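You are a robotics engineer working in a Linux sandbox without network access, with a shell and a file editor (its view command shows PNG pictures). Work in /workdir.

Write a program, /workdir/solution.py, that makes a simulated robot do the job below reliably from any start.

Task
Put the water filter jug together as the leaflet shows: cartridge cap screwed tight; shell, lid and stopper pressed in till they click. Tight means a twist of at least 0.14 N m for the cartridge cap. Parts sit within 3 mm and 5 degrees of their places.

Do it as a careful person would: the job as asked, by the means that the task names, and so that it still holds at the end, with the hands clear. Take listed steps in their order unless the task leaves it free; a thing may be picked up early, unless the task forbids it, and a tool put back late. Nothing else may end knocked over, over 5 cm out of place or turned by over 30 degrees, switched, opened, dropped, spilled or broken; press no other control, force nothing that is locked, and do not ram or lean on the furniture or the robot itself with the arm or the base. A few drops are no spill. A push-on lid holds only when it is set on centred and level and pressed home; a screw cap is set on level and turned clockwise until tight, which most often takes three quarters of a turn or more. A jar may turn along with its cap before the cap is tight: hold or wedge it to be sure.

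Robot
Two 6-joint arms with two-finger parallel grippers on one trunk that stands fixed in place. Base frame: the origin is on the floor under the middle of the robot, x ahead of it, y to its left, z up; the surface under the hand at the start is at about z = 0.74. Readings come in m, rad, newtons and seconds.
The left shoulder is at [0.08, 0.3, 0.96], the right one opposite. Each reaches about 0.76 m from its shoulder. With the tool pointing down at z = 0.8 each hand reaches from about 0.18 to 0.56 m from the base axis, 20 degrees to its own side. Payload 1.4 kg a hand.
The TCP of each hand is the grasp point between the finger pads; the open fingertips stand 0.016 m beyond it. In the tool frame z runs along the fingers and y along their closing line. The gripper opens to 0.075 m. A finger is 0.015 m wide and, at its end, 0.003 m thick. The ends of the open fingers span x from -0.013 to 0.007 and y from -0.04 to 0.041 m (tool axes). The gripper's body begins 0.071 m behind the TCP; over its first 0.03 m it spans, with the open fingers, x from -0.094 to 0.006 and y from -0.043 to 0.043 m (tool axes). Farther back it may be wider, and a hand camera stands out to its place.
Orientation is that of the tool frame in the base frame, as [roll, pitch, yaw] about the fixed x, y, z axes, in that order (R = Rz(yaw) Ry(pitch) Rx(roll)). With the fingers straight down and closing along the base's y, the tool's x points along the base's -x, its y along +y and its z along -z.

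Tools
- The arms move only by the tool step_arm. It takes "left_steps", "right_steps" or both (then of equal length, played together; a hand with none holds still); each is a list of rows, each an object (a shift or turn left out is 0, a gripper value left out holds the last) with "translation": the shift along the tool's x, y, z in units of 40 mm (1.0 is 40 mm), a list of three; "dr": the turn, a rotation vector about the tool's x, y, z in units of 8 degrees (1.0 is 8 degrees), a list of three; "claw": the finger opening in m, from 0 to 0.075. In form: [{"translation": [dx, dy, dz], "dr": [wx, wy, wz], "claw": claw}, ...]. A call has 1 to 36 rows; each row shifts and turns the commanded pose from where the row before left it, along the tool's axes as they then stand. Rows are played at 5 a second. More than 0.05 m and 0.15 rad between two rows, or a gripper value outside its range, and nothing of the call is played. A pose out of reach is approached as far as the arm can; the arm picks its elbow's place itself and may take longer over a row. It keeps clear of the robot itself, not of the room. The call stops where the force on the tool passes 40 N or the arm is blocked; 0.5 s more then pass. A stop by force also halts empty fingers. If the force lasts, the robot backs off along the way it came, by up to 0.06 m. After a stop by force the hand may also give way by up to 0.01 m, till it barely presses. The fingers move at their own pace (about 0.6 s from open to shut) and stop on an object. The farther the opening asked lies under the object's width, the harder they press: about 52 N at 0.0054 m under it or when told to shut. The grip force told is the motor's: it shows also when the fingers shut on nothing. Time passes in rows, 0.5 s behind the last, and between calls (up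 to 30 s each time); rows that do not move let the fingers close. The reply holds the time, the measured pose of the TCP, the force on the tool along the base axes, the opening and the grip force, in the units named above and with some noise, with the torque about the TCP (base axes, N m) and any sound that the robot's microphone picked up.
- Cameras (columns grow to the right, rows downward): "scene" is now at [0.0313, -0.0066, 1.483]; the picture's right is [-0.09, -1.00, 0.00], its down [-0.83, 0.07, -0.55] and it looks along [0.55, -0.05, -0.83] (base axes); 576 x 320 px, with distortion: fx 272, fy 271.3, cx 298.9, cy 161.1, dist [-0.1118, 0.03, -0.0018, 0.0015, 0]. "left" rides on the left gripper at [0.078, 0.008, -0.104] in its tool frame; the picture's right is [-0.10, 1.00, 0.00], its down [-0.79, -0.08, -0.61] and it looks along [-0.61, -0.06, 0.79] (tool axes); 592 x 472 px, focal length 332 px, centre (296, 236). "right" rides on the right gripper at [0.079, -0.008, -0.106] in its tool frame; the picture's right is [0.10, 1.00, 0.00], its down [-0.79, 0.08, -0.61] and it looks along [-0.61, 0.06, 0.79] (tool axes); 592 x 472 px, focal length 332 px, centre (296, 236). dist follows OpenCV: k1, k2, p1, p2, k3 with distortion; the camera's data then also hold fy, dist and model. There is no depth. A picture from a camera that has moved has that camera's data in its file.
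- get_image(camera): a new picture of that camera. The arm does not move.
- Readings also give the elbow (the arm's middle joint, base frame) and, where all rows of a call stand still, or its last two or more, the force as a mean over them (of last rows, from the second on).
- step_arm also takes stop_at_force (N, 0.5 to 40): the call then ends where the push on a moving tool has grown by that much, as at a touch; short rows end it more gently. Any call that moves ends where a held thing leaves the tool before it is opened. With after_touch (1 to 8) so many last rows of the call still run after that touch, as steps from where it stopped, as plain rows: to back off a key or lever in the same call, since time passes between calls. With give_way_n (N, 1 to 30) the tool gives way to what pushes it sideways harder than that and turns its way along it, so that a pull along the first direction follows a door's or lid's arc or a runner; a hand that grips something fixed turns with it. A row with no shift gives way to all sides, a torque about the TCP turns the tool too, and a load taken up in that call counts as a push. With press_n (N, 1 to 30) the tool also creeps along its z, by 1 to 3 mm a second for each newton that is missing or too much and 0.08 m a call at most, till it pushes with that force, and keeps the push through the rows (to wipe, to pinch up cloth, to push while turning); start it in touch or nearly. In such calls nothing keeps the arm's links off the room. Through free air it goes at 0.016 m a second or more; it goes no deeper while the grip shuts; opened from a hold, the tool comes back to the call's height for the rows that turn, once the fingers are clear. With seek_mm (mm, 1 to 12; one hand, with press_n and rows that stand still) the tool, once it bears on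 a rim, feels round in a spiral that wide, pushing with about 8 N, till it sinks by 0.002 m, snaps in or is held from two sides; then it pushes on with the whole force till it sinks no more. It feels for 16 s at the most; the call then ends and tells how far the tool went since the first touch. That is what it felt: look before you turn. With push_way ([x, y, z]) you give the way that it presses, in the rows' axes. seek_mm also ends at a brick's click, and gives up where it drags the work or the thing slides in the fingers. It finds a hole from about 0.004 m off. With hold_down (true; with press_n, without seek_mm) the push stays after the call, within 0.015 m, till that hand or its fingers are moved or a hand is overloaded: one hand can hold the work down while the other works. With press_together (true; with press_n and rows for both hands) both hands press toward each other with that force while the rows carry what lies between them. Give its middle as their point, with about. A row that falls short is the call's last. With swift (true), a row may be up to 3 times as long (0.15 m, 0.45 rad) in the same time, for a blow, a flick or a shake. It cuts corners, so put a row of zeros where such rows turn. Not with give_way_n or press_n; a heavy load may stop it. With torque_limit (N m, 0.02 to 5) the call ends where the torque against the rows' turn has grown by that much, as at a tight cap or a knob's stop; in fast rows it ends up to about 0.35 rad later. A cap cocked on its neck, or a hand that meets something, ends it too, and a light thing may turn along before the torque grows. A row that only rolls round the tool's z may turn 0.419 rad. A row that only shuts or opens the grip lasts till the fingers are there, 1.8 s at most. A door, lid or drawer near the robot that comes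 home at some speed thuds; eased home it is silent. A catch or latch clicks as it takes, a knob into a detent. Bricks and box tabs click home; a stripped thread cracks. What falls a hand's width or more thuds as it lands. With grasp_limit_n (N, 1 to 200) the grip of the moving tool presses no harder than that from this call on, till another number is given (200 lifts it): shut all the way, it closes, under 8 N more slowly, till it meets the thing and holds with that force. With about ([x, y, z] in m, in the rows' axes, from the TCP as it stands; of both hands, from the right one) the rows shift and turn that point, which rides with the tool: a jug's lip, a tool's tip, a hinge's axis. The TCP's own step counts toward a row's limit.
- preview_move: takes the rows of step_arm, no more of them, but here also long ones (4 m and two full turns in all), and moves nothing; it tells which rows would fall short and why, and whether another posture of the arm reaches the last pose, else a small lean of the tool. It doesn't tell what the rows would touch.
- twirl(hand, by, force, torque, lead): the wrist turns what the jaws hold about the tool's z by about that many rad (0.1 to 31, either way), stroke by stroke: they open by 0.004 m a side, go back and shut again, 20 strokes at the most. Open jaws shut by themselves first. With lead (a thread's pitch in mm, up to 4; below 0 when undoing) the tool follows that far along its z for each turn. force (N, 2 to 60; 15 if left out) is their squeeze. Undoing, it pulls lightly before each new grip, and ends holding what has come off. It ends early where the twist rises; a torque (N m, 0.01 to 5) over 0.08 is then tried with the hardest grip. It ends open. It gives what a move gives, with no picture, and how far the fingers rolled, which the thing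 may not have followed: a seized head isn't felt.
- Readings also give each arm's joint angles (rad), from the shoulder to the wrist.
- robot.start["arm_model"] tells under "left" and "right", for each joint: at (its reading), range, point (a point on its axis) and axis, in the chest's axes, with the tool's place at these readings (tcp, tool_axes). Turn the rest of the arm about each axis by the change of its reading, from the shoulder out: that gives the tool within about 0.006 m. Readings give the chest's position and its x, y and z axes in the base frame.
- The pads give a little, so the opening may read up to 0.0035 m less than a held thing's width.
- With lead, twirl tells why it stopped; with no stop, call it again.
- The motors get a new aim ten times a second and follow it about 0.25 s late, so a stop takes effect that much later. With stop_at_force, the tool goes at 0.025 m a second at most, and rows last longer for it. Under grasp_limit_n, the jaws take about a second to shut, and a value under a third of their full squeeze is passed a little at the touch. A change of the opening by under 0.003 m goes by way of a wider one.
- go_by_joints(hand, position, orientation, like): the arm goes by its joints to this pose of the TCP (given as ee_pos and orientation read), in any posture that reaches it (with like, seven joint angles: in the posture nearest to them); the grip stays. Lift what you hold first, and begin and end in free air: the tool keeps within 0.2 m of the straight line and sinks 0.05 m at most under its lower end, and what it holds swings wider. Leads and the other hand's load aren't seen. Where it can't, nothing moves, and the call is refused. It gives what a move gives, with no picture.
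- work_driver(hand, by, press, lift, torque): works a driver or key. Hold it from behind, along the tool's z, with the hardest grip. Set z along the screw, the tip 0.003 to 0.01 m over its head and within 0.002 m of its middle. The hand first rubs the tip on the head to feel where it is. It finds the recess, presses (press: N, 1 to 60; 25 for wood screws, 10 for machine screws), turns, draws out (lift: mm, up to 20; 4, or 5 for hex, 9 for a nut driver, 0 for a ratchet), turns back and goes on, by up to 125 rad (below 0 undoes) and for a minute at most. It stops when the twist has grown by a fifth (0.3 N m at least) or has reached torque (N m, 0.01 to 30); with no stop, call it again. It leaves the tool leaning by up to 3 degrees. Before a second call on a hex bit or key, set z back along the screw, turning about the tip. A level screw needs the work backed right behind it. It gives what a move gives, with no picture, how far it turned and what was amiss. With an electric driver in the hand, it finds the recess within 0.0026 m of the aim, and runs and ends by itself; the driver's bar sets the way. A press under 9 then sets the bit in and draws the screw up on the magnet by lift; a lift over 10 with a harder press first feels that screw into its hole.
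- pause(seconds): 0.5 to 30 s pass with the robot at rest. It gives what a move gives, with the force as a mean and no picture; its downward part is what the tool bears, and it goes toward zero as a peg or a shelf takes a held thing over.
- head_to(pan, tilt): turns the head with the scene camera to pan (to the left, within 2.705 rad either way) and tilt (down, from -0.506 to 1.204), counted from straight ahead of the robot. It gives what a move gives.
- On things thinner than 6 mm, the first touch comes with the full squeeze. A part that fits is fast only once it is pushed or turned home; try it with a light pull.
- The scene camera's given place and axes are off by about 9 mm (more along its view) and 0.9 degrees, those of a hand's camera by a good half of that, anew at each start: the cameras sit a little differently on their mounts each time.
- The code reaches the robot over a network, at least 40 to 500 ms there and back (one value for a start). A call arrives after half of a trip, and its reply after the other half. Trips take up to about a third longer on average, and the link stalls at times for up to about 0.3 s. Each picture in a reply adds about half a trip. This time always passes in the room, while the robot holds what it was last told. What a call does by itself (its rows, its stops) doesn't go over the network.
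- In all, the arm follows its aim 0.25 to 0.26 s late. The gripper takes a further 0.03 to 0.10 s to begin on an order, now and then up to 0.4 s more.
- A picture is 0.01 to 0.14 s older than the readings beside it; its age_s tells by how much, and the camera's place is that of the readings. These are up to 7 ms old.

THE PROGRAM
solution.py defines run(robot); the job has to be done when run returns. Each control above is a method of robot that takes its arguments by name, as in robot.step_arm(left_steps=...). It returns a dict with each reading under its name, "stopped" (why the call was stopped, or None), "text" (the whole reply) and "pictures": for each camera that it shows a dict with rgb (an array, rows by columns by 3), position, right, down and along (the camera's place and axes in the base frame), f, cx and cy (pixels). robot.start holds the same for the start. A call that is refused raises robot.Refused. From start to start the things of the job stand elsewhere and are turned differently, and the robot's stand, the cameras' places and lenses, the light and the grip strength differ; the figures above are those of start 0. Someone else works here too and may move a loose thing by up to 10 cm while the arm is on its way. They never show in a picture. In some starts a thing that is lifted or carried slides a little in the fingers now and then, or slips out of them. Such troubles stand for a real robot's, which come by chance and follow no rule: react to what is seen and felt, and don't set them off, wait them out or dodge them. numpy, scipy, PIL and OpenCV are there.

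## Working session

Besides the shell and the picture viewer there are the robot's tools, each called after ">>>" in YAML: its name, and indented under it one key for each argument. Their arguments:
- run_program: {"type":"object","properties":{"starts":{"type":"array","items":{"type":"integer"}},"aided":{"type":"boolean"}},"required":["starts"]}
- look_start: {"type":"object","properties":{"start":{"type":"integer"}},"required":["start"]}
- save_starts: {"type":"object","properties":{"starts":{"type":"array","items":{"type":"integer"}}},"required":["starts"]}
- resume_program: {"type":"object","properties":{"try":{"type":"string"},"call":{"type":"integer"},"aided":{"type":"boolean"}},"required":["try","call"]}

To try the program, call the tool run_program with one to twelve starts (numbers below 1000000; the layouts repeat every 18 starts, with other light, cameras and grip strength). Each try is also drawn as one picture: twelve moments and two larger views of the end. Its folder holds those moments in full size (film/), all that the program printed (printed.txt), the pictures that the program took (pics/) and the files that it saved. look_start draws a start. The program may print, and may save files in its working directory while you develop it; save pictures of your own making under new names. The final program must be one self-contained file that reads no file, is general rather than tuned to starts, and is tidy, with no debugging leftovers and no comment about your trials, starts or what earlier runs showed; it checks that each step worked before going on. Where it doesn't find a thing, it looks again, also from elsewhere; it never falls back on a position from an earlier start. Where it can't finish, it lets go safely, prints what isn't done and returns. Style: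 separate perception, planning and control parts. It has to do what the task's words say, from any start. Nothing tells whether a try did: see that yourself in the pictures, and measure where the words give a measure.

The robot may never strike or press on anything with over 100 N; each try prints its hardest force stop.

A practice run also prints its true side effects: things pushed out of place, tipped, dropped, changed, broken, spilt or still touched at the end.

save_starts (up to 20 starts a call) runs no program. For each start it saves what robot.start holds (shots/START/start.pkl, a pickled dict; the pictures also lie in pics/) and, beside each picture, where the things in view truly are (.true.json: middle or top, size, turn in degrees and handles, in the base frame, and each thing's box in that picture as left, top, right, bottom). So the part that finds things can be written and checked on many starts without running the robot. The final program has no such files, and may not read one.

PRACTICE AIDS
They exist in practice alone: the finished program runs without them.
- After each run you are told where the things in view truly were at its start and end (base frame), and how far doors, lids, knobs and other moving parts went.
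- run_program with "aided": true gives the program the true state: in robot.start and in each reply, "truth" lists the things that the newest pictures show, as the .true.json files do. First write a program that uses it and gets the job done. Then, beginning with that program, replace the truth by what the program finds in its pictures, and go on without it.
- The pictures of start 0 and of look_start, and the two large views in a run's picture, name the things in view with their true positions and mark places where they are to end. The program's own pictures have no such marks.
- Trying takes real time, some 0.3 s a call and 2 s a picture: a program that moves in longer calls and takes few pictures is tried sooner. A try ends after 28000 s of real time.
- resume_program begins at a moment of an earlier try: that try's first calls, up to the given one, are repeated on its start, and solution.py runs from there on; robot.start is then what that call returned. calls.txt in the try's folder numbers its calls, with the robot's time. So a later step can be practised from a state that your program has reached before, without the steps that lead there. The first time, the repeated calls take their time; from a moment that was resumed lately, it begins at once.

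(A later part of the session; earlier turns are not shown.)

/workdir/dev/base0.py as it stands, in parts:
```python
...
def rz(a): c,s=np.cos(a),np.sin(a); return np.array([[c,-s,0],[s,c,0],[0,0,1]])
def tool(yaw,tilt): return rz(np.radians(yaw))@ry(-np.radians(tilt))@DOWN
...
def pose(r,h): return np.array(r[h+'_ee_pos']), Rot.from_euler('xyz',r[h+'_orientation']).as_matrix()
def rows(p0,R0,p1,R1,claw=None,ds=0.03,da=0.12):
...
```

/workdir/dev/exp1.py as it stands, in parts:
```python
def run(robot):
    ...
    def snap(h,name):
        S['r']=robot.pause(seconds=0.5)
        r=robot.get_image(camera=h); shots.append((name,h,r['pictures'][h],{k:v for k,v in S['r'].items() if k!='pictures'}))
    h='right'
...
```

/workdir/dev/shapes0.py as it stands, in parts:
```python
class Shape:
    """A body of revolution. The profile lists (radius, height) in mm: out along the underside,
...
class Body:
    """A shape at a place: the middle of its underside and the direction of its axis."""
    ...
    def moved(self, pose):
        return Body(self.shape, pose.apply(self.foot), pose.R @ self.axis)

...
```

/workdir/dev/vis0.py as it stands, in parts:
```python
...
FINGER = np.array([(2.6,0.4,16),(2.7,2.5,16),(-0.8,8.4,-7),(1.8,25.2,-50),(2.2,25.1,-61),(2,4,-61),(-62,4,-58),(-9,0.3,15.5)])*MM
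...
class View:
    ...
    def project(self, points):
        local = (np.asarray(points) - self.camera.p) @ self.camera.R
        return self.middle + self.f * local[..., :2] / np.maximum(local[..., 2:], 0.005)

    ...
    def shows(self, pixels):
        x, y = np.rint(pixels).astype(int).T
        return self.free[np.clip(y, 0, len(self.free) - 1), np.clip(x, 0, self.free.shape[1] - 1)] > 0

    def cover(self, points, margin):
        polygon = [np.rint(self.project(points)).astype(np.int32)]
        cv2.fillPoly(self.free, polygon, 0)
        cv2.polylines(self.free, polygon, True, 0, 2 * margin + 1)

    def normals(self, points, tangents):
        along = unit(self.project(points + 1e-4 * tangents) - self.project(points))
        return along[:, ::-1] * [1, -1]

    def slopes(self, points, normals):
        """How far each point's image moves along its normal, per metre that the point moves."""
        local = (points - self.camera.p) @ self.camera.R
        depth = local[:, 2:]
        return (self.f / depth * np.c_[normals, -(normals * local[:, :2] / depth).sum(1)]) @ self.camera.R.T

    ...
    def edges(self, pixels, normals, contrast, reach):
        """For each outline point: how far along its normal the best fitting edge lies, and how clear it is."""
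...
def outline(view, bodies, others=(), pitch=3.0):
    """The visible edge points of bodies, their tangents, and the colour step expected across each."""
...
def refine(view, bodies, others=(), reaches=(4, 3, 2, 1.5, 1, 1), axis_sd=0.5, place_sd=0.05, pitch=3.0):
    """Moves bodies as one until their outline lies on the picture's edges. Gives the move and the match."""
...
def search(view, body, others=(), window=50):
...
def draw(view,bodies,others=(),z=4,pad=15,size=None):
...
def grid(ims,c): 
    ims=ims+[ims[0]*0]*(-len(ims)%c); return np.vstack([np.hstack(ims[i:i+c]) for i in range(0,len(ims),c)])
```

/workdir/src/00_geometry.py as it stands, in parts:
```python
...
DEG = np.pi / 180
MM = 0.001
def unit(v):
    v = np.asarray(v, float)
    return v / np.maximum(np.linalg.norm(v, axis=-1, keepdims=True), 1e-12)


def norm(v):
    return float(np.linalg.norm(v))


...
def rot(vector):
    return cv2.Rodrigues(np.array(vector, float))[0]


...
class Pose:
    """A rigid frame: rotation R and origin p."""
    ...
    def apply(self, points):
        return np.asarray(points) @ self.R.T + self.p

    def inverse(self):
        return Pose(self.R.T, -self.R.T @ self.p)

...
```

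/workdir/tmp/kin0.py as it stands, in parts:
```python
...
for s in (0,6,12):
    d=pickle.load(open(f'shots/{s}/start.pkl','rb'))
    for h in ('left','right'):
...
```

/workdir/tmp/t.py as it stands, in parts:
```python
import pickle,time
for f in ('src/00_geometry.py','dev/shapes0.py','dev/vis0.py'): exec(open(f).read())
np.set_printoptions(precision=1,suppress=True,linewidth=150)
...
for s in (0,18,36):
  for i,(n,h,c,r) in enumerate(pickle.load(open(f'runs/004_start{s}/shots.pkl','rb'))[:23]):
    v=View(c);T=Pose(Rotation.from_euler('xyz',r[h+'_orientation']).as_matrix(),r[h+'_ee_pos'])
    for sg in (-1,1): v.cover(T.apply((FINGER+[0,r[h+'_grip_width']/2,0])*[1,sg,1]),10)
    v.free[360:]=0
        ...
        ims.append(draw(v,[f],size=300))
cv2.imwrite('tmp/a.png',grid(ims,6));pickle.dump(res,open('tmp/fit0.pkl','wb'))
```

View /workdir/tmp/a.png

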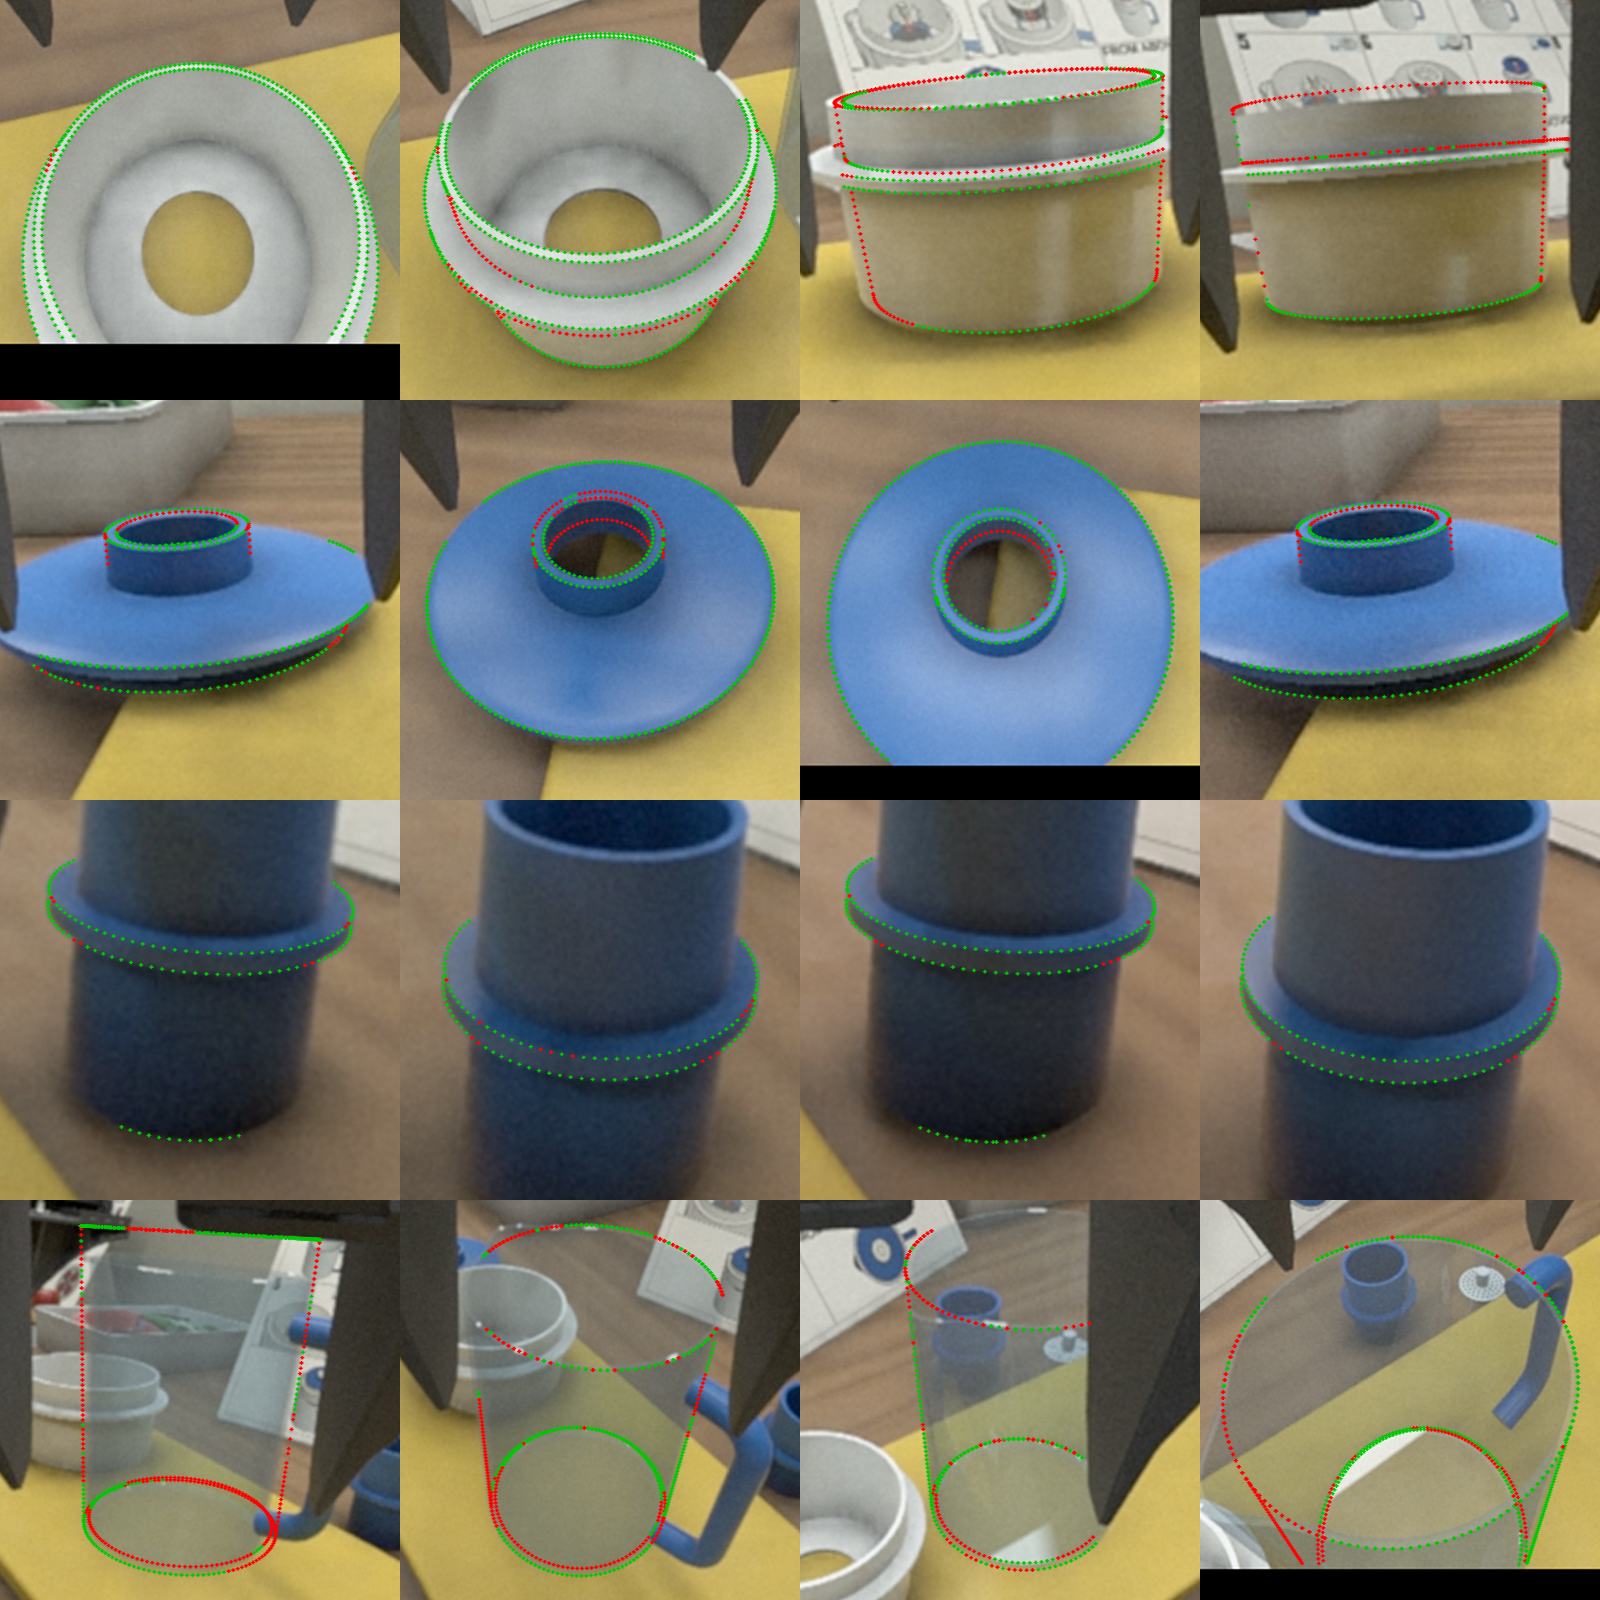

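```bash
cd /workdir && cat > tmp/prof.py <<'E'
import pickle,time,sys
for f in ('src/00_geometry.py','dev/shapes0.py','dev/vis0.py'): exec(open(f).read())
np.set_printoptions(precision=1,suppress=True,linewidth=150)
P={
'tank':('white',lambda h,b,m,z1,z2,t,i,fl:[(h,0),(b,0),(m,z1),(67,z1),(67,z2),(m+(t-m)*(z2-z1)/(72-z1),z2),(t,72),(i,72),(b-3,fl,0),(h,fl)],[27,55.5,58.7,50,53,60,57,3]),
'lid':('blue',lambda p,z1,z2,z3,c,i,zi:[(i,zi),(p-2,zi-3,0),(p-2,0),(p,0),(p,z1),(60,z1),(60,z2),(42,z2*.4+z3*.6,0),(c,z3),(c,28),(i,28)],[55,9,11,17,21,18,12]),
'stopper':('white',lambda p,z1,z2,k,z3,k2,z4:[(0,0),(p,0),(p,z1),(22,z1),(21.8,z2),(k,z3),(k,27,0),(k2,z4),(0,z4)],[17,10,13,9,13,8.5,28.5]),
'screen':('white',lambda z1,k,k2,z4:[(0,0),(21,0),(21,z1),(k,z1),(k,18,0),(k2,z4),(0,z4)],[2,5.8,5.3,19.5]),
'cap':('white',lambda b,t:[(0,0),(b,0),(t,26),(0,26)],[29.5,29.3]),
'shell':('blue',lambda b,m,z1,z2,t,i,b0:[(0,0),(b0,0),(b,3,0),(m,z1),(31,z1),(31,z2),(t,z2),(t,75),(i,75),(i,3),(0,3)],[25,25.5,38,42,25.5,22.5,24]),
'block':('black',lambda k,z:[(0,z),(k,z),(21,2,0),(21,60,0),(k,62-z),(0,62-z)],[20.5,.4]),
'jug':('glass',lambda b,i,fl:[(0,0),(b,0),(64.5,170),(i,170),(b-3,fl,0),(0,fl)],[60,61.5,4]),
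}
res=pickle.load(open('tmp/fit0.pkl','rb'));SH={s:pickle.load(open(f'runs/004_start{s}/shots.pkl','rb')) for s in (0,18,36)}
TRUE={'jug':[.447,.096,.756],'tank':[.462,.239,.756]}
def fit_profile(name,col,fn,x,V,reaches=(3,3,2,2,2,1.5,1.5,1.5,1,1,1,1,1,1)):
    x=np.array(x,float);x0=x.copy();K=len(x)
    for reach in reaches:
        sh=Shape(name,col,fn(*x));D=np.array([(Shape(name,col,fn(*(x+.01*e))).corners-sh.corners)/.01 for e in np.eye(K)])
        A=np.eye(K)*.5;B=(x0-x)*.5;qs=[]
        for w in V:
            v=w[0];b=Body(sh,w[1],w[2]);m,q=refine(v,[b],reaches=(reach,reach),axis_sd=.05);b=b.moved(m);w[1],w[2]=b.foot,b.axis;qs.append(q)
            pts,tan,con=outline(v,[b]);n=v.normals(pts,tan);off,cl=v.edges(v.project(pts),n,con,reach);sl=v.slopes(pts,n)
            z=(pts-b.foot)@b.axis;rad=pts-b.foot-z[:,None]*b.axis;rz=np.c_[np.linalg.norm(rad,axis=1),z];rad=unit(rad)
            e=sh.ends-sh.corners;s=np.clip(((rz[:,None]-sh.corners)*e).sum(2)/(e*e).sum(1),0,1)
            k=np.linalg.norm(sh.corners+s[...,None]*e-rz[:,None],axis=2).argmin(1);s=s[np.arange(len(k)),k]
            d=D[:,k]*(1-s)[:,None]+D[:,(k+1)%len(e)]*s[:,None]
            Jx=(d[...,0]*(sl*rad).sum(1)+d[...,1]*(sl@b.axis)).T;Jp=np.c_[sl,np.cross(pts-b.centre,sl)]
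            W=cl/(1+(off/(.5*reach))**2)**1.5/4;J=np.c_[Jx,Jp];H=(J.T*W)@J;g=(J.T*W)@off
            Hi=np.linalg.inv(H[K:,K:]+np.eye(6)*400);A+=H[:K,:K]-H[:K,K:]@Hi@H[K:,:K];B+=g[:K]-H[:K,K:]@Hi@g[K:]
        x+=np.linalg.solve(A,B)
    print(name,np.round(np.array(qs)*100),[tuple(round(float(a),1) for a in c) for c in fn(*x)],np.sqrt(np.diag(np.linalg.inv(A))).round(2).tolist(),flush=True)
    return x
ims=[]
for name,(col,fn,x) in P.items():
    V=[]
    for s,i,n,foot,axis,q in res:
        if n!=name or i in(6,9,21) or (s==36 and n=='block'): continue
        _,h,c,r=SH[s][i];v=View(c);T=Pose(Rotation.from_euler('xyz',r[h+'_orientation']).as_matrix(),r[h+'_ee_pos'])
        for sg in (-1,1): v.cover(T.apply((FINGER+[0,r[h+'_grip_width']/2,0])*[1,sg,1]),14)
        v.free[350:]=0
        q,b=search(v,Body(Shape(name,col,fn(*x)),foot,axis))
        V.append([v,b.foot,b.axis,i])
    x=fit_profile(name,col,fn,x,V)
    if name in('tank','lid','jug'):
        for w in V[:{'tank':4,'lid':2,'jug':2}[name]]: ims.append(draw(w[0],[Body(Shape(name,col,fn(*x)),w[1],w[2])],size=400))
cv2.imwrite('tmp/a.png',grid(ims,4))
E
time python3 tmp/prof.py
```

```text
tank [90. 75. 40. 47. 90. 80. 43. 44. 90. 79. 46. 46.] [(26.4, 0.0), (53.7, 0.0), (57.4, 50.0), (67.0, 50.0), (67.0, 53.0), (57.5, 53.0), (58.0, 72.0), (55.3, 72.0), (50.7, 2.2, 0.0), (26.4, 2.2)] [0.07, 0.16, 0.13, 0.17, 0.12, 0.06, 0.06, 0.35]
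lid [58. 78. 82. 59. 78. 79. 59. 79. 80.] [(18.5, 10.0), (52.7, 7.0, 0.0), (52.7, 0.0), (54.7, 0.0), (54.7, 11.1), (60.0, 11.1), (60.0, 11.1), (42.0, 13.5, 0.0), (21.9, 15.2), (21.9, 28.0), (18.5, 28.0)] [0.29, 0.17, 0.16, 0.22, 0.08, 0.1, 0.35]
stopper [82. 78. 81. 82. 81. 84. 83. 80. 86.] [(0.0, 0.0), (16.5, 0.0), (16.5, 9.8), (22.0, 9.8), (21.8, 12.3), (8.8, 12.7), (8.8, 27.0, 0.0), (8.3, 28.6), (0.0, 28.6)] [0.44, 0.6, 0.59, 0.1, 0.62, 0.11, 0.61]
screen [81. 87. 83.] [(0.0, 0.0), (21.0, 0.0), (21.0, 0.2), (5.7, 0.2), (5.7, 18.0, 0.0), (5.0, 17.2), (0.0, 17.2)] [0.31, 0.14, 0.26, 0.44]
cap [82. 74. 67. 81. 70. 61. 80. 69. 59.] [(0.0, 0.0), (29.9, 0.0), (29.6, 26.0), (0.0, 26.0)] [0.53, 0.36]
shell [71. 73. 75. 75. 78. 77.] [(0.0, 0.0), (23.2, 0.0), (25.2, 3.0, 0.0), (25.4, 38.1), (31.0, 38.1), (31.0, 42.1), (25.3, 42.1), (25.3, 75.0), (22.0, 75.0), (22.0, 3.0), (0.0, 3.0)] [0.28, 0.36, 0.19, 0.14, 0.09, 0.17, 0.32]
block [77. 78. 81. 81.] [(0.0, 0.4), (20.7, 0.4), (21.0, 2.0, 0.0), (21.0, 60.0, 0.0), (20.7, 61.6), (0.0, 61.6)] [0.19, 0.24]
jug [46. 56. 51. 58. 51. 58.] [(0.0, 0.0), (60.2, 0.0), (64.5, 170.0), (61.9, 170.0), (57.2, 4.0, 0.0), (0.0, 4.0)] [0.14, 0.09, 1.41]
real	0m13.920s
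user	0m13.778s
sys	0m0.286s
```

View /workdir/tmp/a.png

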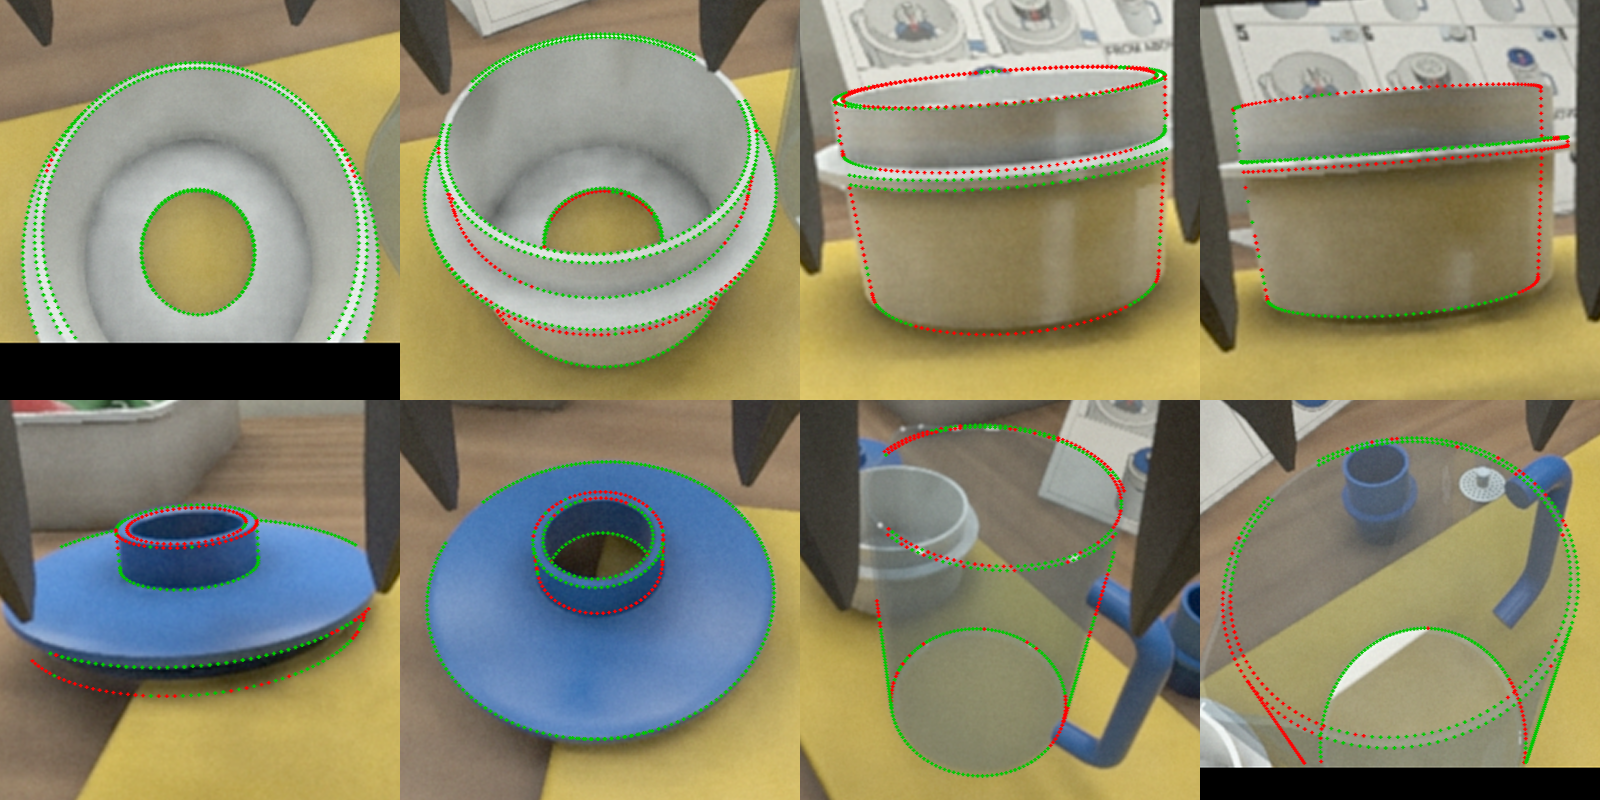

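```bash
cd /workdir && cat > tmp/fing.py <<'E'
import pickle,time,sys
for f in ('src/00_geometry.py','dev/shapes0.py','dev/vis0.py'): exec(open(f).read())
np.set_printoptions(precision=1,suppress=True,linewidth=150)
NOM={'left':Pose(rot([-0.4966,-0.5479,1.6019]),[0.0793,0.0077,-0.1057]),'right':Pose(rot([-0.5336,-0.4842,1.4155]),[0.0793,-0.0077,-0.1057])}
F=np.array([(2.2,25.1,-60),(1.8,25.2,-49),(-0.8,8.4,-6.4),(2.7,2.5,17),(2.6,0.4,17),(-9,0.3,16.5),(-50,2,-45)])*MM
def pts(F,w):
    P=[];T=[];Wt=[];S=[]
    for sg in (-1,1):
        G=(F+[0,w/2,0])*[1,sg,1]
        for i,n in enumerate((6,24,10,2,5,24)):
            for s in np.linspace(.1,.9,n) if n>2 else (.4,.6):
                P.append(G[i]+s*(G[i+1]-G[i]));T.append(sg*unit(G[i+1]-G[i]));a=np.zeros(len(F));a[i]=1-s;a[i+1]=s;Wt.append(a);S.append(sg)
    return np.array(P),np.array(T),np.array(Wt),np.array(S)
def terms(v,w,F,reach):
    P,T,Wt,S=pts(F,w);uv=v.project(P);k=v.shows(uv);P,T,Wt,S,uv=P[k],T[k],Wt[k],S[k],uv[k]
    n=v.normals(P,T);off,cl=v.edges(uv,n,np.full((len(P),3),SGN*.58),reach);sl=v.slopes(P,n)
    Jp=-np.c_[sl,np.cross(P-v.camera.p,sl)]
    Jf=(Wt[:,:,None]*(sl*np.c_[S*0+1,S,S*0+1])[:,None]).reshape(len(P),-1)
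    return Jp,Jf,off,cl
PR=np.diag([1/.003**2]*3+[1/.006**2]*3)
def cam(h,x): return Pose(rot(x[3:])@NOM[h].R,NOM[h].p+x[:3])
def fit(h,views,F,x,reaches):
    x=x.copy()
    for reach in reaches:
        for v,w in views: v.camera=cam(h,x)
        J,_,off,cl=(np.concatenate(a) for a in zip(*[terms(v,w,F,reach) for v,w in views]));d=np.zeros(6)
        for _ in range(4):
            W=cl/(1+((off-J@d)/(.5*reach))**2)**1.5;d=np.linalg.solve((J.T*W)@J+PR,(J.T*W)@off-PR@x)
        x+=d
    for v,w in views: v.camera=cam(h,x)
    return x,np.mean(cl*np.exp(-.5*((off-J@d)/.8)**2))
G=[]
for s in (0,18,36):
    sh=pickle.load(open(f'runs/004_start{s}/shots.pkl','rb'))
    G.append(['left',[(View(sh[i][2]),sh[i][3]['left_grip_width']) for i in (22,23,24,25)],np.zeros(6),s])
for s in range(1,18):
    d=pickle.load(open(f'shots/{s}/start.pkl','rb'))
    for h in NOM: G.append([h,[(View(d['pictures'][h]),d[h+'_grip_width'])],np.zeros(6),s])
for SGN in (1,-1): print(SGN,fit('left',G[0][1],F,np.zeros(6),(10,8,6,4,3,2,1)))
SGN=max((1,-1),key=lambda s:(globals().__setitem__('SGN',s),fit('left',G[0][1],F,np.zeros(6),(10,8,6,4,3,2,1))[1])[1])
F0=F.copy()
for it,reach in enumerate((3,3,2,2,1.5,1.5,1,1,1,1)):
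    A=np.eye(F.size)/.003**2;B=A@(F0-F).ravel()
    for g in G:
        g[2],q=fit(g[0],g[1],F,g[2],(12,10,8,6,4,3) if it in(0,3) else (reach,reach))
        Jp,Jf,off,cl=(np.concatenate(a) for a in zip(*[terms(v,w,F,reach) for v,w in g[1]]))
        W=cl/(1+(off/(.5*reach))**2)**1.5*4;Hi=np.linalg.inv((Jp.T*W)@Jp+PR);C=(Jf.T*W)@Jp
        A+=(Jf.T*W)@Jf-C@Hi@C.T;B+=(Jf.T*W)@off-C@Hi@((Jp.T*W)@off-PR@g[2])
    F=F+np.linalg.solve(A,B).reshape(-1,3)
print((F*1000).round(1).tolist())
X=[];Q=[]
for g in G:
    x,q=fit(g[0],g[1],F,np.zeros(6),(12,10,8,6,4,3,2,1,1));X.append(np.r_[x[:3]*1000,x[3:]/DEG]);Q.append(q)
print(np.round(np.array(Q)*100));print(np.mean(X,0).round(2).tolist(),np.std(X,0).round(2).tolist(),np.abs(X).max(0))
for s in (0,18,36):
    sh=pickle.load(open(f'runs/004_start{s}/shots.pkl','rb'))
    for h in NOM:
        X=[]
        for n,hh,c,r in sh[:26]:
            if hh==h: x,q=fit(h,[(View(c),r[h+'_grip_width'])],F,np.zeros(6),(12,10,8,6,4,3,2,1,1));X.append(np.r_[x[:3]*1000,x[3:]/DEG,cam(h,x).inverse().p*1000])
        print(s,h,np.mean(X,0).round(2).tolist(),np.std(X,0).round(2).tolist())
E
time python3 tmp/fing.py
```

```text
1 (array([ 0.,  0., -0., -0., -0.,  0.]), np.float64(0.03506225347315511))
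-1 (array([ 0., -0., -0.,  0., -0.,  0.]), np.float64(0.5012905096598657))
[[3.2, 25.2, -60.2], [5.6, 23.3, -49.4], [5.5, 7.5, -11.4], [5.3, 2.6, 16.3], [3.9, 0.3, 16.8], [-8.6, -0.4, 12.9], [-55.4, 2.5, -40.2]]
[85. 85. 87. 90. 90. 90. 92. 87. 89. 89. 91. 82. 87. 88. 87. 89. 91. 88. 91. 91. 90. 90. 85. 87. 91. 89. 89. 90. 83. 90. 90. 90. 90. 87. 91. 87. 88.]
[-0.29, 0.25, 0.14, 0.06, 0.0, -0.07] [3.75, 3.05, 4.33, 0.27, 0.3, 0.19] [ 9.9  8.1 11.8  0.7  0.7  0.5]
0 left [9.64, -1.95, -7.62, 0.24, -0.21, 0.07, 3.54, 0.45, 144.12] [0.55, 0.12, 0.64, 0.04, 0.09, 0.04, 0.02, 0.16, 0.84]
0 right [-1.47, -1.04, -3.63, -0.02, 0.05, -0.15, 0.89, -4.92, 134.39] [0.04, 0.08, 0.07, 0.04, 0.03, 0.02, 0.02, 0.04, 0.06]
18 left [1.0, -6.37, -2.45, -0.14, 0.37, 0.02, 6.36, -2.07, 134.54] [0.06, 0.11, 0.21, 0.03, 0.04, 0.02, 0.04, 0.03, 0.19]
18 right [-6.62, -0.52, 4.15, -0.26, -0.6, -0.03, 0.74, -5.72, 125.02] [0.03, 0.06, 0.12, 0.04, 0.03, 0.01, 0.03, 0.02, 0.09]
36 left [-2.12, 4.06, 4.99, 0.08, 0.54, -0.08, -4.03, 1.12, 127.36] [0.07, 0.17, 0.06, 0.04, 0.03, 0.05, 0.04, 0.02, 0.08]
36 right [0.92, 2.93, -1.73, -0.02, 0.37, -0.17, -3.38, -1.45, 134.11] [0.02, 0.1, 0.06, 0.03, 0.01, 0.03, 0.02, 0.02, 0.05]
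real	0m8.304s
user	0m7.745s
sys	0m0.706s
```

```bash
cd /workdir && cat > tmp/kin1.py <<'E'
exec(open('tmp/fing.py').read().split('G=[]')[0])
import importlib.util
B0={};exec(open('dev/base0.py').read(),B0)
from scipy.optimize import least_squares
SGN=-1
F=np.array([[3.2,25.2,-60.2],[5.6,23.3,-49.4],[5.5,7.5,-11.4],[5.3,2.6,16.3],[3.9,0.3,16.8],[-8.6,-0.4,12.9],[-55.4,2.5,-40.2]])*MM
PROF={
'tank':('white',[(26.4,0),(53.7,0),(57.4,50),(67,50),(67,53),(57.5,53),(58,72),(55.3,72),(50.7,2.5,0),(26.4,2.5)],[.462,.239,.756]),
'lid':('blue',[(18.5,10),(52.7,7,0),(52.7,0),(54.7,0),(54.7,8.5),(60,8.5),(60,11),(42,13.5,0),(21.9,15.2),(21.9,28),(18.5,28)],[.499,.416,.756]),
'stopper':('white',[(0,0),(16.5,0),(16.5,9.8),(22,9.8),(21.8,12.3),(8.8,12.7),(8.8,27,0),(8.3,28.6),(0,28.6)],[.297,.349,.74]),
'screen':('white',[(0,0),(21,0),(21,2),(5.7,2),(5.7,18,0),(5,19.5),(0,19.5)],[.58,-.069,.74]),
'cap':('white',[(0,0),(29.5,0),(29.5,26),(0,26)],[.363,-.081,.756]),
'shell':('blue',[(0,0),(23.2,0),(25.2,3,0),(25.4,38),(31,38),(31,42),(25.3,42),(25.3,75),(22,75),(22,3),(0,3)],[.598,.028,.74]),
'block':('black',[(0,.4),(20.7,.4),(21,2,0),(21,60,0),(20.7,61.6),(0,61.6)],[.373,-.276,.74])}
for s in (0,18,36):
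    sh=pickle.load(open(f'runs/004_start{s}/shots.pkl','rb'))
    for h in NOM:
        S=[(i,a) for i,a in enumerate(sh[:19]) if a[1]==h and a[0] in PROF and i not in(6,14)]
        x,q=fit(h,[(View(a[2]),a[3][h+'_grip_width']) for i,a in S],F,np.zeros(6),(12,12,10,8,6,4,3,2,1,1));M=cam(h,x);D=[]
        for i,(n,_,c,r) in S:
            T=Pose(Rotation.from_euler('xyz',r[h+'_orientation']).as_matrix(),r[h+'_ee_pos']);v=View(c,T@M)
            for sg in (-1,1): v.cover(T.apply((F+[0,r[h+'_grip_width']/2,0])*[1,sg,1]),3)
            col,pr,p=PROF[n];b=Body(Shape(n,col,pr),p);q,f=search(v,b)
            D.append((B0['ik'](h,T.p,T.R)[0],f.moved(T.inverse()),b))
        def res(x):
            o=[]
            for q,f,b in D:
                p,R=B0['fk'](h,q+x[:6]);g=f.moved(Pose(R,p));o.append(np.r_[(g.centre-b.centre)*1000,g.axis[:2]/DEG])
            return np.array(o)
        x=least_squares(lambda x:np.r_[res(x).ravel(),x/.05],np.zeros(6)).x
        print(s,h,x/DEG,'rms',np.sqrt((res(x)**2).mean(0)))
        if s<36: print(np.c_[res(x*0),res(x)])
E
python3 tmp/kin1.py
```

```text
0 left [-0.5  0.5 -0.8  1.2  0.4 -2.1] rms [1.4 1.4 0.7 0.8 0.4]
[[-2.   0.4 -1.  -1.4 -0.2 -3.4  0.5  0.6 -0.5  0.6]
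 [ 1.2  0.7  0.4 -2.4  0.5 -0.1  1.   0.6 -1.3  0.1]
 [ 1.5  1.1  1.3 -2.2  0.6  0.5  1.4  1.1 -1.1 -0.2]
 [ 3.4  2.9  0.9 -1.4  0.2  1.1  1.2 -0.3 -0.2 -0.4]
 [ 4.3  1.3 -0.3 -1.8  0.1 -0.3  0.7 -0.7 -0.8 -0.1]
 [ 2.9 -2.9 -0.9 -1.3  1.4 -1.3 -0.8 -0.6 -0.4  0.8]
 [ 3.2 -3.2  1.6 -1.1  1.2  0.3 -2.9  0.6 -0.3  0. ]]
0 right [ 0.1  0.6 -0.6  1.2 -1.2  2.5] rms [2.2 2.8 1.6 1.1 0.6]
[[ 2.7  1.  -1.8 -2.7 -1.3 -1.  -3.6 -2.5 -1.5 -0.2]
 [ 3.3  1.5  4.  -0.7 -2.   1.3 -3.   0.8  0.5  0.5]
 [-4.4  6.7 -2.3  1.2 -1.6 -5.4 -0.7 -2.1  2.  -0.4]
 [-1.1  8.2 -0.1 -0.5 -2.8 -1.1  1.7 -1.7 -0.3 -0.8]
 [ 0.   8.5  4.7 -0.4 -3.4  0.8  3.2  0.6 -0.8 -0.7]
 [ 0.5  2.3  5.9 -1.5 -3.  -1.5 -4.4  2.2 -1.1 -0.7]
 [ 0.7  7.7  8.1 -0.4 -3.1  0.4  2.1  0.7 -0.9 -0.6]
 [ 0.1  8.9  7.5 -0.1 -3.1  0.8  1.4  0.6 -0.7 -0.7]]
18 left [-0.3  0.5 -0.7  1.1  0.2 -2. ] rms [1.4 1.4 0.6 0.9 0.5]
[[-1.9  0.3 -0.9 -1.3 -0.6 -3.3  0.3  0.3 -0.5  0.2]
 [ 1.4  1.2  0.6 -2.5  0.6  0.   1.6  0.6 -1.5  0.3]
 [ 1.4  1.4  1.4 -2.2  0.6  0.2  1.7  0.9 -1.2  0. ]
 [ 3.5  1.6  1.1 -1.5  0.2  1.1  0.5 -0.3 -0.5 -0.2]
 [ 3.9  0.7  0.  -1.8  0.4 -0.4  0.4 -0.7 -0.8  0.3]
 [ 2.5 -2.6 -0.4 -1.3  1.4 -1.4 -0.4 -0.5 -0.4  1. ]
 [ 3.4 -3.4  1.8 -1.1  1.2  0.6 -2.7  0.7 -0.3  0.3]]
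18 right [ 0.   0.7 -0.8  1.4 -1.   2.7] rms [2.  2.5 1.5 0.9 0.6]
[[ 2.2  1.2 -1.  -2.8 -1.3 -1.1 -2.9 -1.8 -1.5 -0.4]
 [ 2.6  0.8  4.7 -0.6 -2.   1.1 -3.2  1.4  0.6  0.5]
 [-3.7  6.6 -2.2  0.4 -1.1 -5.  -0.3 -2.3  1.3 -0. ]
 [-1.2  8.5 -0.  -0.7 -2.8 -1.1  2.5 -1.7 -0.4 -0.9]
 [ 0.3  7.1  4.8 -0.3 -3.3  1.3  2.3  0.6 -0.6 -0.6]
 [ 0.7  2.4  6.2 -1.3 -2.9 -1.4 -4.1  2.  -0.9 -0.6]
 [ 0.5  6.8  8.4 -0.3 -3.   0.1  1.5  0.6 -0.8 -0.5]
 [-0.3  8.5  7.7 -0.2 -3.1  0.4  1.2  0.5 -0.8 -0.6]]
36 left [-0.5  0.6 -0.8  1.2  0.5 -1.4] rms [1.4 1.5 0.7 0.8 0.6]
36 right [ 0.9  1.9 -3.7  4.1 -4.1 -3.2] rms [ 9.   4.  10.2  4.3  3.5]
```

```bash
cd /workdir && cat > dev/exp2.py <<'E'
def run(robot):
    np.set_printoptions(precision=1,suppress=True,linewidth=170)
    f=open('log.txt','w')
    def log(*a): print(*a,file=f,flush=True)
    S={'r':robot.start};h='right';rng=np.random.default_rng(0)
    def st(rw,**k): S['r']=robot.step_arm(right_steps=rw,**k); return S['r']
    def err(p,R): q,Q=pose(S['r'],h); return p-q,Rot.from_matrix(R@Q.T).as_rotvec()
    def row(R,d,w=np.zeros(3)): return {'translation':list(R.T@d/.04),'dr':list(np.degrees(R.T@w)/8)}
    R=tool(-10,28);P=np.array([.52,-.38,.96])
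    st(rows(*pose(S['r'],h),P,R))
    for mode in ('wait','g.5','g.8','g1','pos.7','slow'):
      for k in range(3):
        p=P+rng.uniform(-.02,.02,3)
        st(rows(*pose(S['r'],h),p,R,ds=.004 if mode=='slow' else .015));o=[err(p,R)[0]*1000]
        for i in range(5):
            d,w=err(p,R)
            if mode=='wait': S['r']=robot.pause(seconds=.5)
            else:
                g={'g.5':.5,'g.8':.8,'g1':1,'pos.7':.7,'slow':.6}[mode]
                st([row(R,d*g,w*g*(mode!='pos.7'))])
            o.append(err(p,R)[0]*1000)
        log(mode,*o)
    P=np.array([.50,-.42,.785]);st(rows(*pose(S['r'],h),P,R,claw=0.0))
    def show(n):
        r=S['r'];q,Q=pose(r,h)
        log(n,r['time'],(q-P)*1000,np.degrees(err(P,R)[1]),r['right_ft_force'],r.get('right_mean force'),r['stopped'],[l for l in r['text'].split('\n') if not l.startswith(('left','right_','time','chest','head','right j'))])
    show('start');dn=list(R.T@[0,0,-1.])
    for n in (2,2,5,10,20,30):
        st([{}]*10,press_n=n,push_way=dn);show(f'press{n}')
        S['r']=robot.pause(seconds=1);show('  after')
    st([row(R,np.array([0,0,.01]))]*2);show('up20')
    st([row(R,np.array([0,0,-.002]))]*20,stop_at_force=5);show('stop5')
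    st([row(R,np.array([0,0,.005]))]*1);show('up5')
    for i in range(10): st([row(R,np.array([0,0,-.002])),{},{}]);show('dn2')
    st([row(R,np.array([0,0,.01]))]*4);show('up40')
E
cat dev/base0.py dev/exp2.py > solution.py; python3 -c "
import pickle,cv2,numpy as np
sh=pickle.load(open('runs/004_start36/shots.pkl','rb'))
print([ (s[3]['time']) for s in sh[:3]])
cv2.imwrite('tmp/a.png',cv2.resize(np.hstack([cv2.imread('runs/004_start36/pics/000_right.png')[::-1,::-1]]+[s[2]['rgb'][::-1,::-1,::-1] for s in sh[:2]]),None,fx=.6,fy=.6,interpolation=cv2.INTER_AREA))"
```

```text
[18.2, 21.2, 25.7]
```

>>> run_program:
  starts: [0,10]
  aided: true

```text
start 0: the program ran to its end; ended at 190 s after 136 calls; force stops 0; side effects: none; picture: runs/005_start0/film.png
truly, at the start (base frame, m): filter tank middle [0.462, 0.239, 0.792], turned 175.0 degrees; carbon block middle [0.373, -0.276, 0.771], turned 171.0 degrees; filter screen middle [0.58, -0.069, 0.75], turned 124.0 degrees; cartridge shell middle [0.598, 0.028, 0.777], turned 41.0 degrees; cartridge cap middle [0.363, -0.081, 0.769], turned 75.0 degrees; tank lid middle [0.499, 0.416, 0.77], turned -107.0 degrees; filler stopper middle [0.297, 0.349, 0.754], turned -112.0 degrees; filter jug middle [0.442, 0.065, 0.841], turned -90.0 degrees; filter board middle [0.442, 0.09, 0.748], turned -90.0 degrees; red napkin middle [0.703, 0.562, 0.775], its own corners [[0.661, 0.551, 0.753], [0.752, 0.497, 0.746], [0.83, 0.563, 0.763], [0.657, 0.668, 0.745]], 40% lying open
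truly, at the end (base frame, m): filter tank middle [0.462, 0.239, 0.792], turned 175.0 degrees; carbon block middle [0.373, -0.276, 0.771], turned 171.0 degrees; filter screen middle [0.58, -0.069, 0.75], turned 124.0 degrees; cartridge shell middle [0.598, 0.028, 0.777], turned 41.0 degrees; cartridge cap middle [0.363, -0.081, 0.769], turned 75.0 degrees; tank lid middle [0.499, 0.416, 0.77], turned -107.0 degrees; filler stopper middle [0.297, 0.349, 0.754], turned -112.0 degrees; filter jug middle [0.442, 0.065, 0.841], turned -90.0 degrees; filter board middle [0.442, 0.09, 0.748], turned -90.0 degrees; red napkin middle [0.703, 0.562, 0.775], its own corners [[0.661, 0.551, 0.753], [0.752, 0.497, 0.746], [0.83, 0.563, 0.763], [0.657, 0.668, 0.745]], 40% lying open

start 10: the program ran to its end; ended at 169 s after 136 calls; force stops 0; side effects: none; picture: runs/005_start10/film.png
truly, at the start (base frame, m): filter tank middle [0.548, 0.097, 0.785], turned 95.0 degrees; carbon block middle [0.448, -0.199, 0.787], turned 93.0 degrees; filter screen middle [0.525, -0.066, 0.75], turned -131.0 degrees; cartridge shell middle [0.318, -0.161, 0.793], turned -166.0 degrees; cartridge cap middle [0.534, -0.264, 0.753], turned 134.0 degrees; tank lid middle [0.316, 0.35, 0.768], turned 87.0 degrees; filler stopper middle [0.441, 0.409, 0.754], turned 62.0 degrees; filter jug middle [0.392, 0.015, 0.841], turned -90.0 degrees; filter board middle [0.392, 0.04, 0.748], turned -90.0 degrees; red napkin middle [0.653, 0.512, 0.775], its own corners [[0.611, 0.501, 0.753], [0.702, 0.447, 0.746], [0.78, 0.513, 0.763], [0.607, 0.618, 0.745]], 40% lying open; linen basket middle [0.727, 0.523, 0.772], turned 0.0 degrees; filter leaflet middle [0.761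, 0.072, 0.873], turned -81.0 degrees
truly, at the end (base frame, m): filter tank middle [0.548, 0.097, 0.785], turned 95.0 degrees; carbon block middle [0.448, -0.199, 0.787], turned 93.0 degrees; filter screen middle [0.525, -0.066, 0.75], turned -131.0 degrees; cartridge shell middle [0.318, -0.161, 0.793], turned -166.0 degrees; cartridge cap middle [0.534, -0.264, 0.753], turned 134.0 degrees; tank lid middle [0.316, 0.35, 0.768], turned 87.0 degrees; filler stopper middle [0.441, 0.409, 0.754], turned 62.0 degrees; filter jug middle [0.392, 0.015, 0.841], turned -90.0 degrees; filter board middle [0.392, 0.04, 0.748], turned -90.0 degrees; red napkin middle [0.653, 0.512, 0.775], its own corners [[0.611, 0.501, 0.753], [0.702, 0.447, 0.746], [0.78, 0.513, 0.763], [0.607, 0.618, 0.745]], 40% lying open; shirt basket middle [0.899, -0.35, 0.772], turned -90.0 degrees; linen basket middle [0.727, 0.523, 0.772], turned 0.0 degrees; yellow t-shirt middle [0.908, -0.34, 0.779], its own corners (two of the hem, then the upper outer ends) [[0.827, -0.335, 0.746], [0.903, -0.317, 0.745], [0.924, -0.438, 0.745], [0.847, -0.267, 0.747]], the middle of its top edge [0.999, -0.393, 0.746], 17% lying open; filter leaflet middle [0.761, 0.072, 0.873], turned -81.0 degrees
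```

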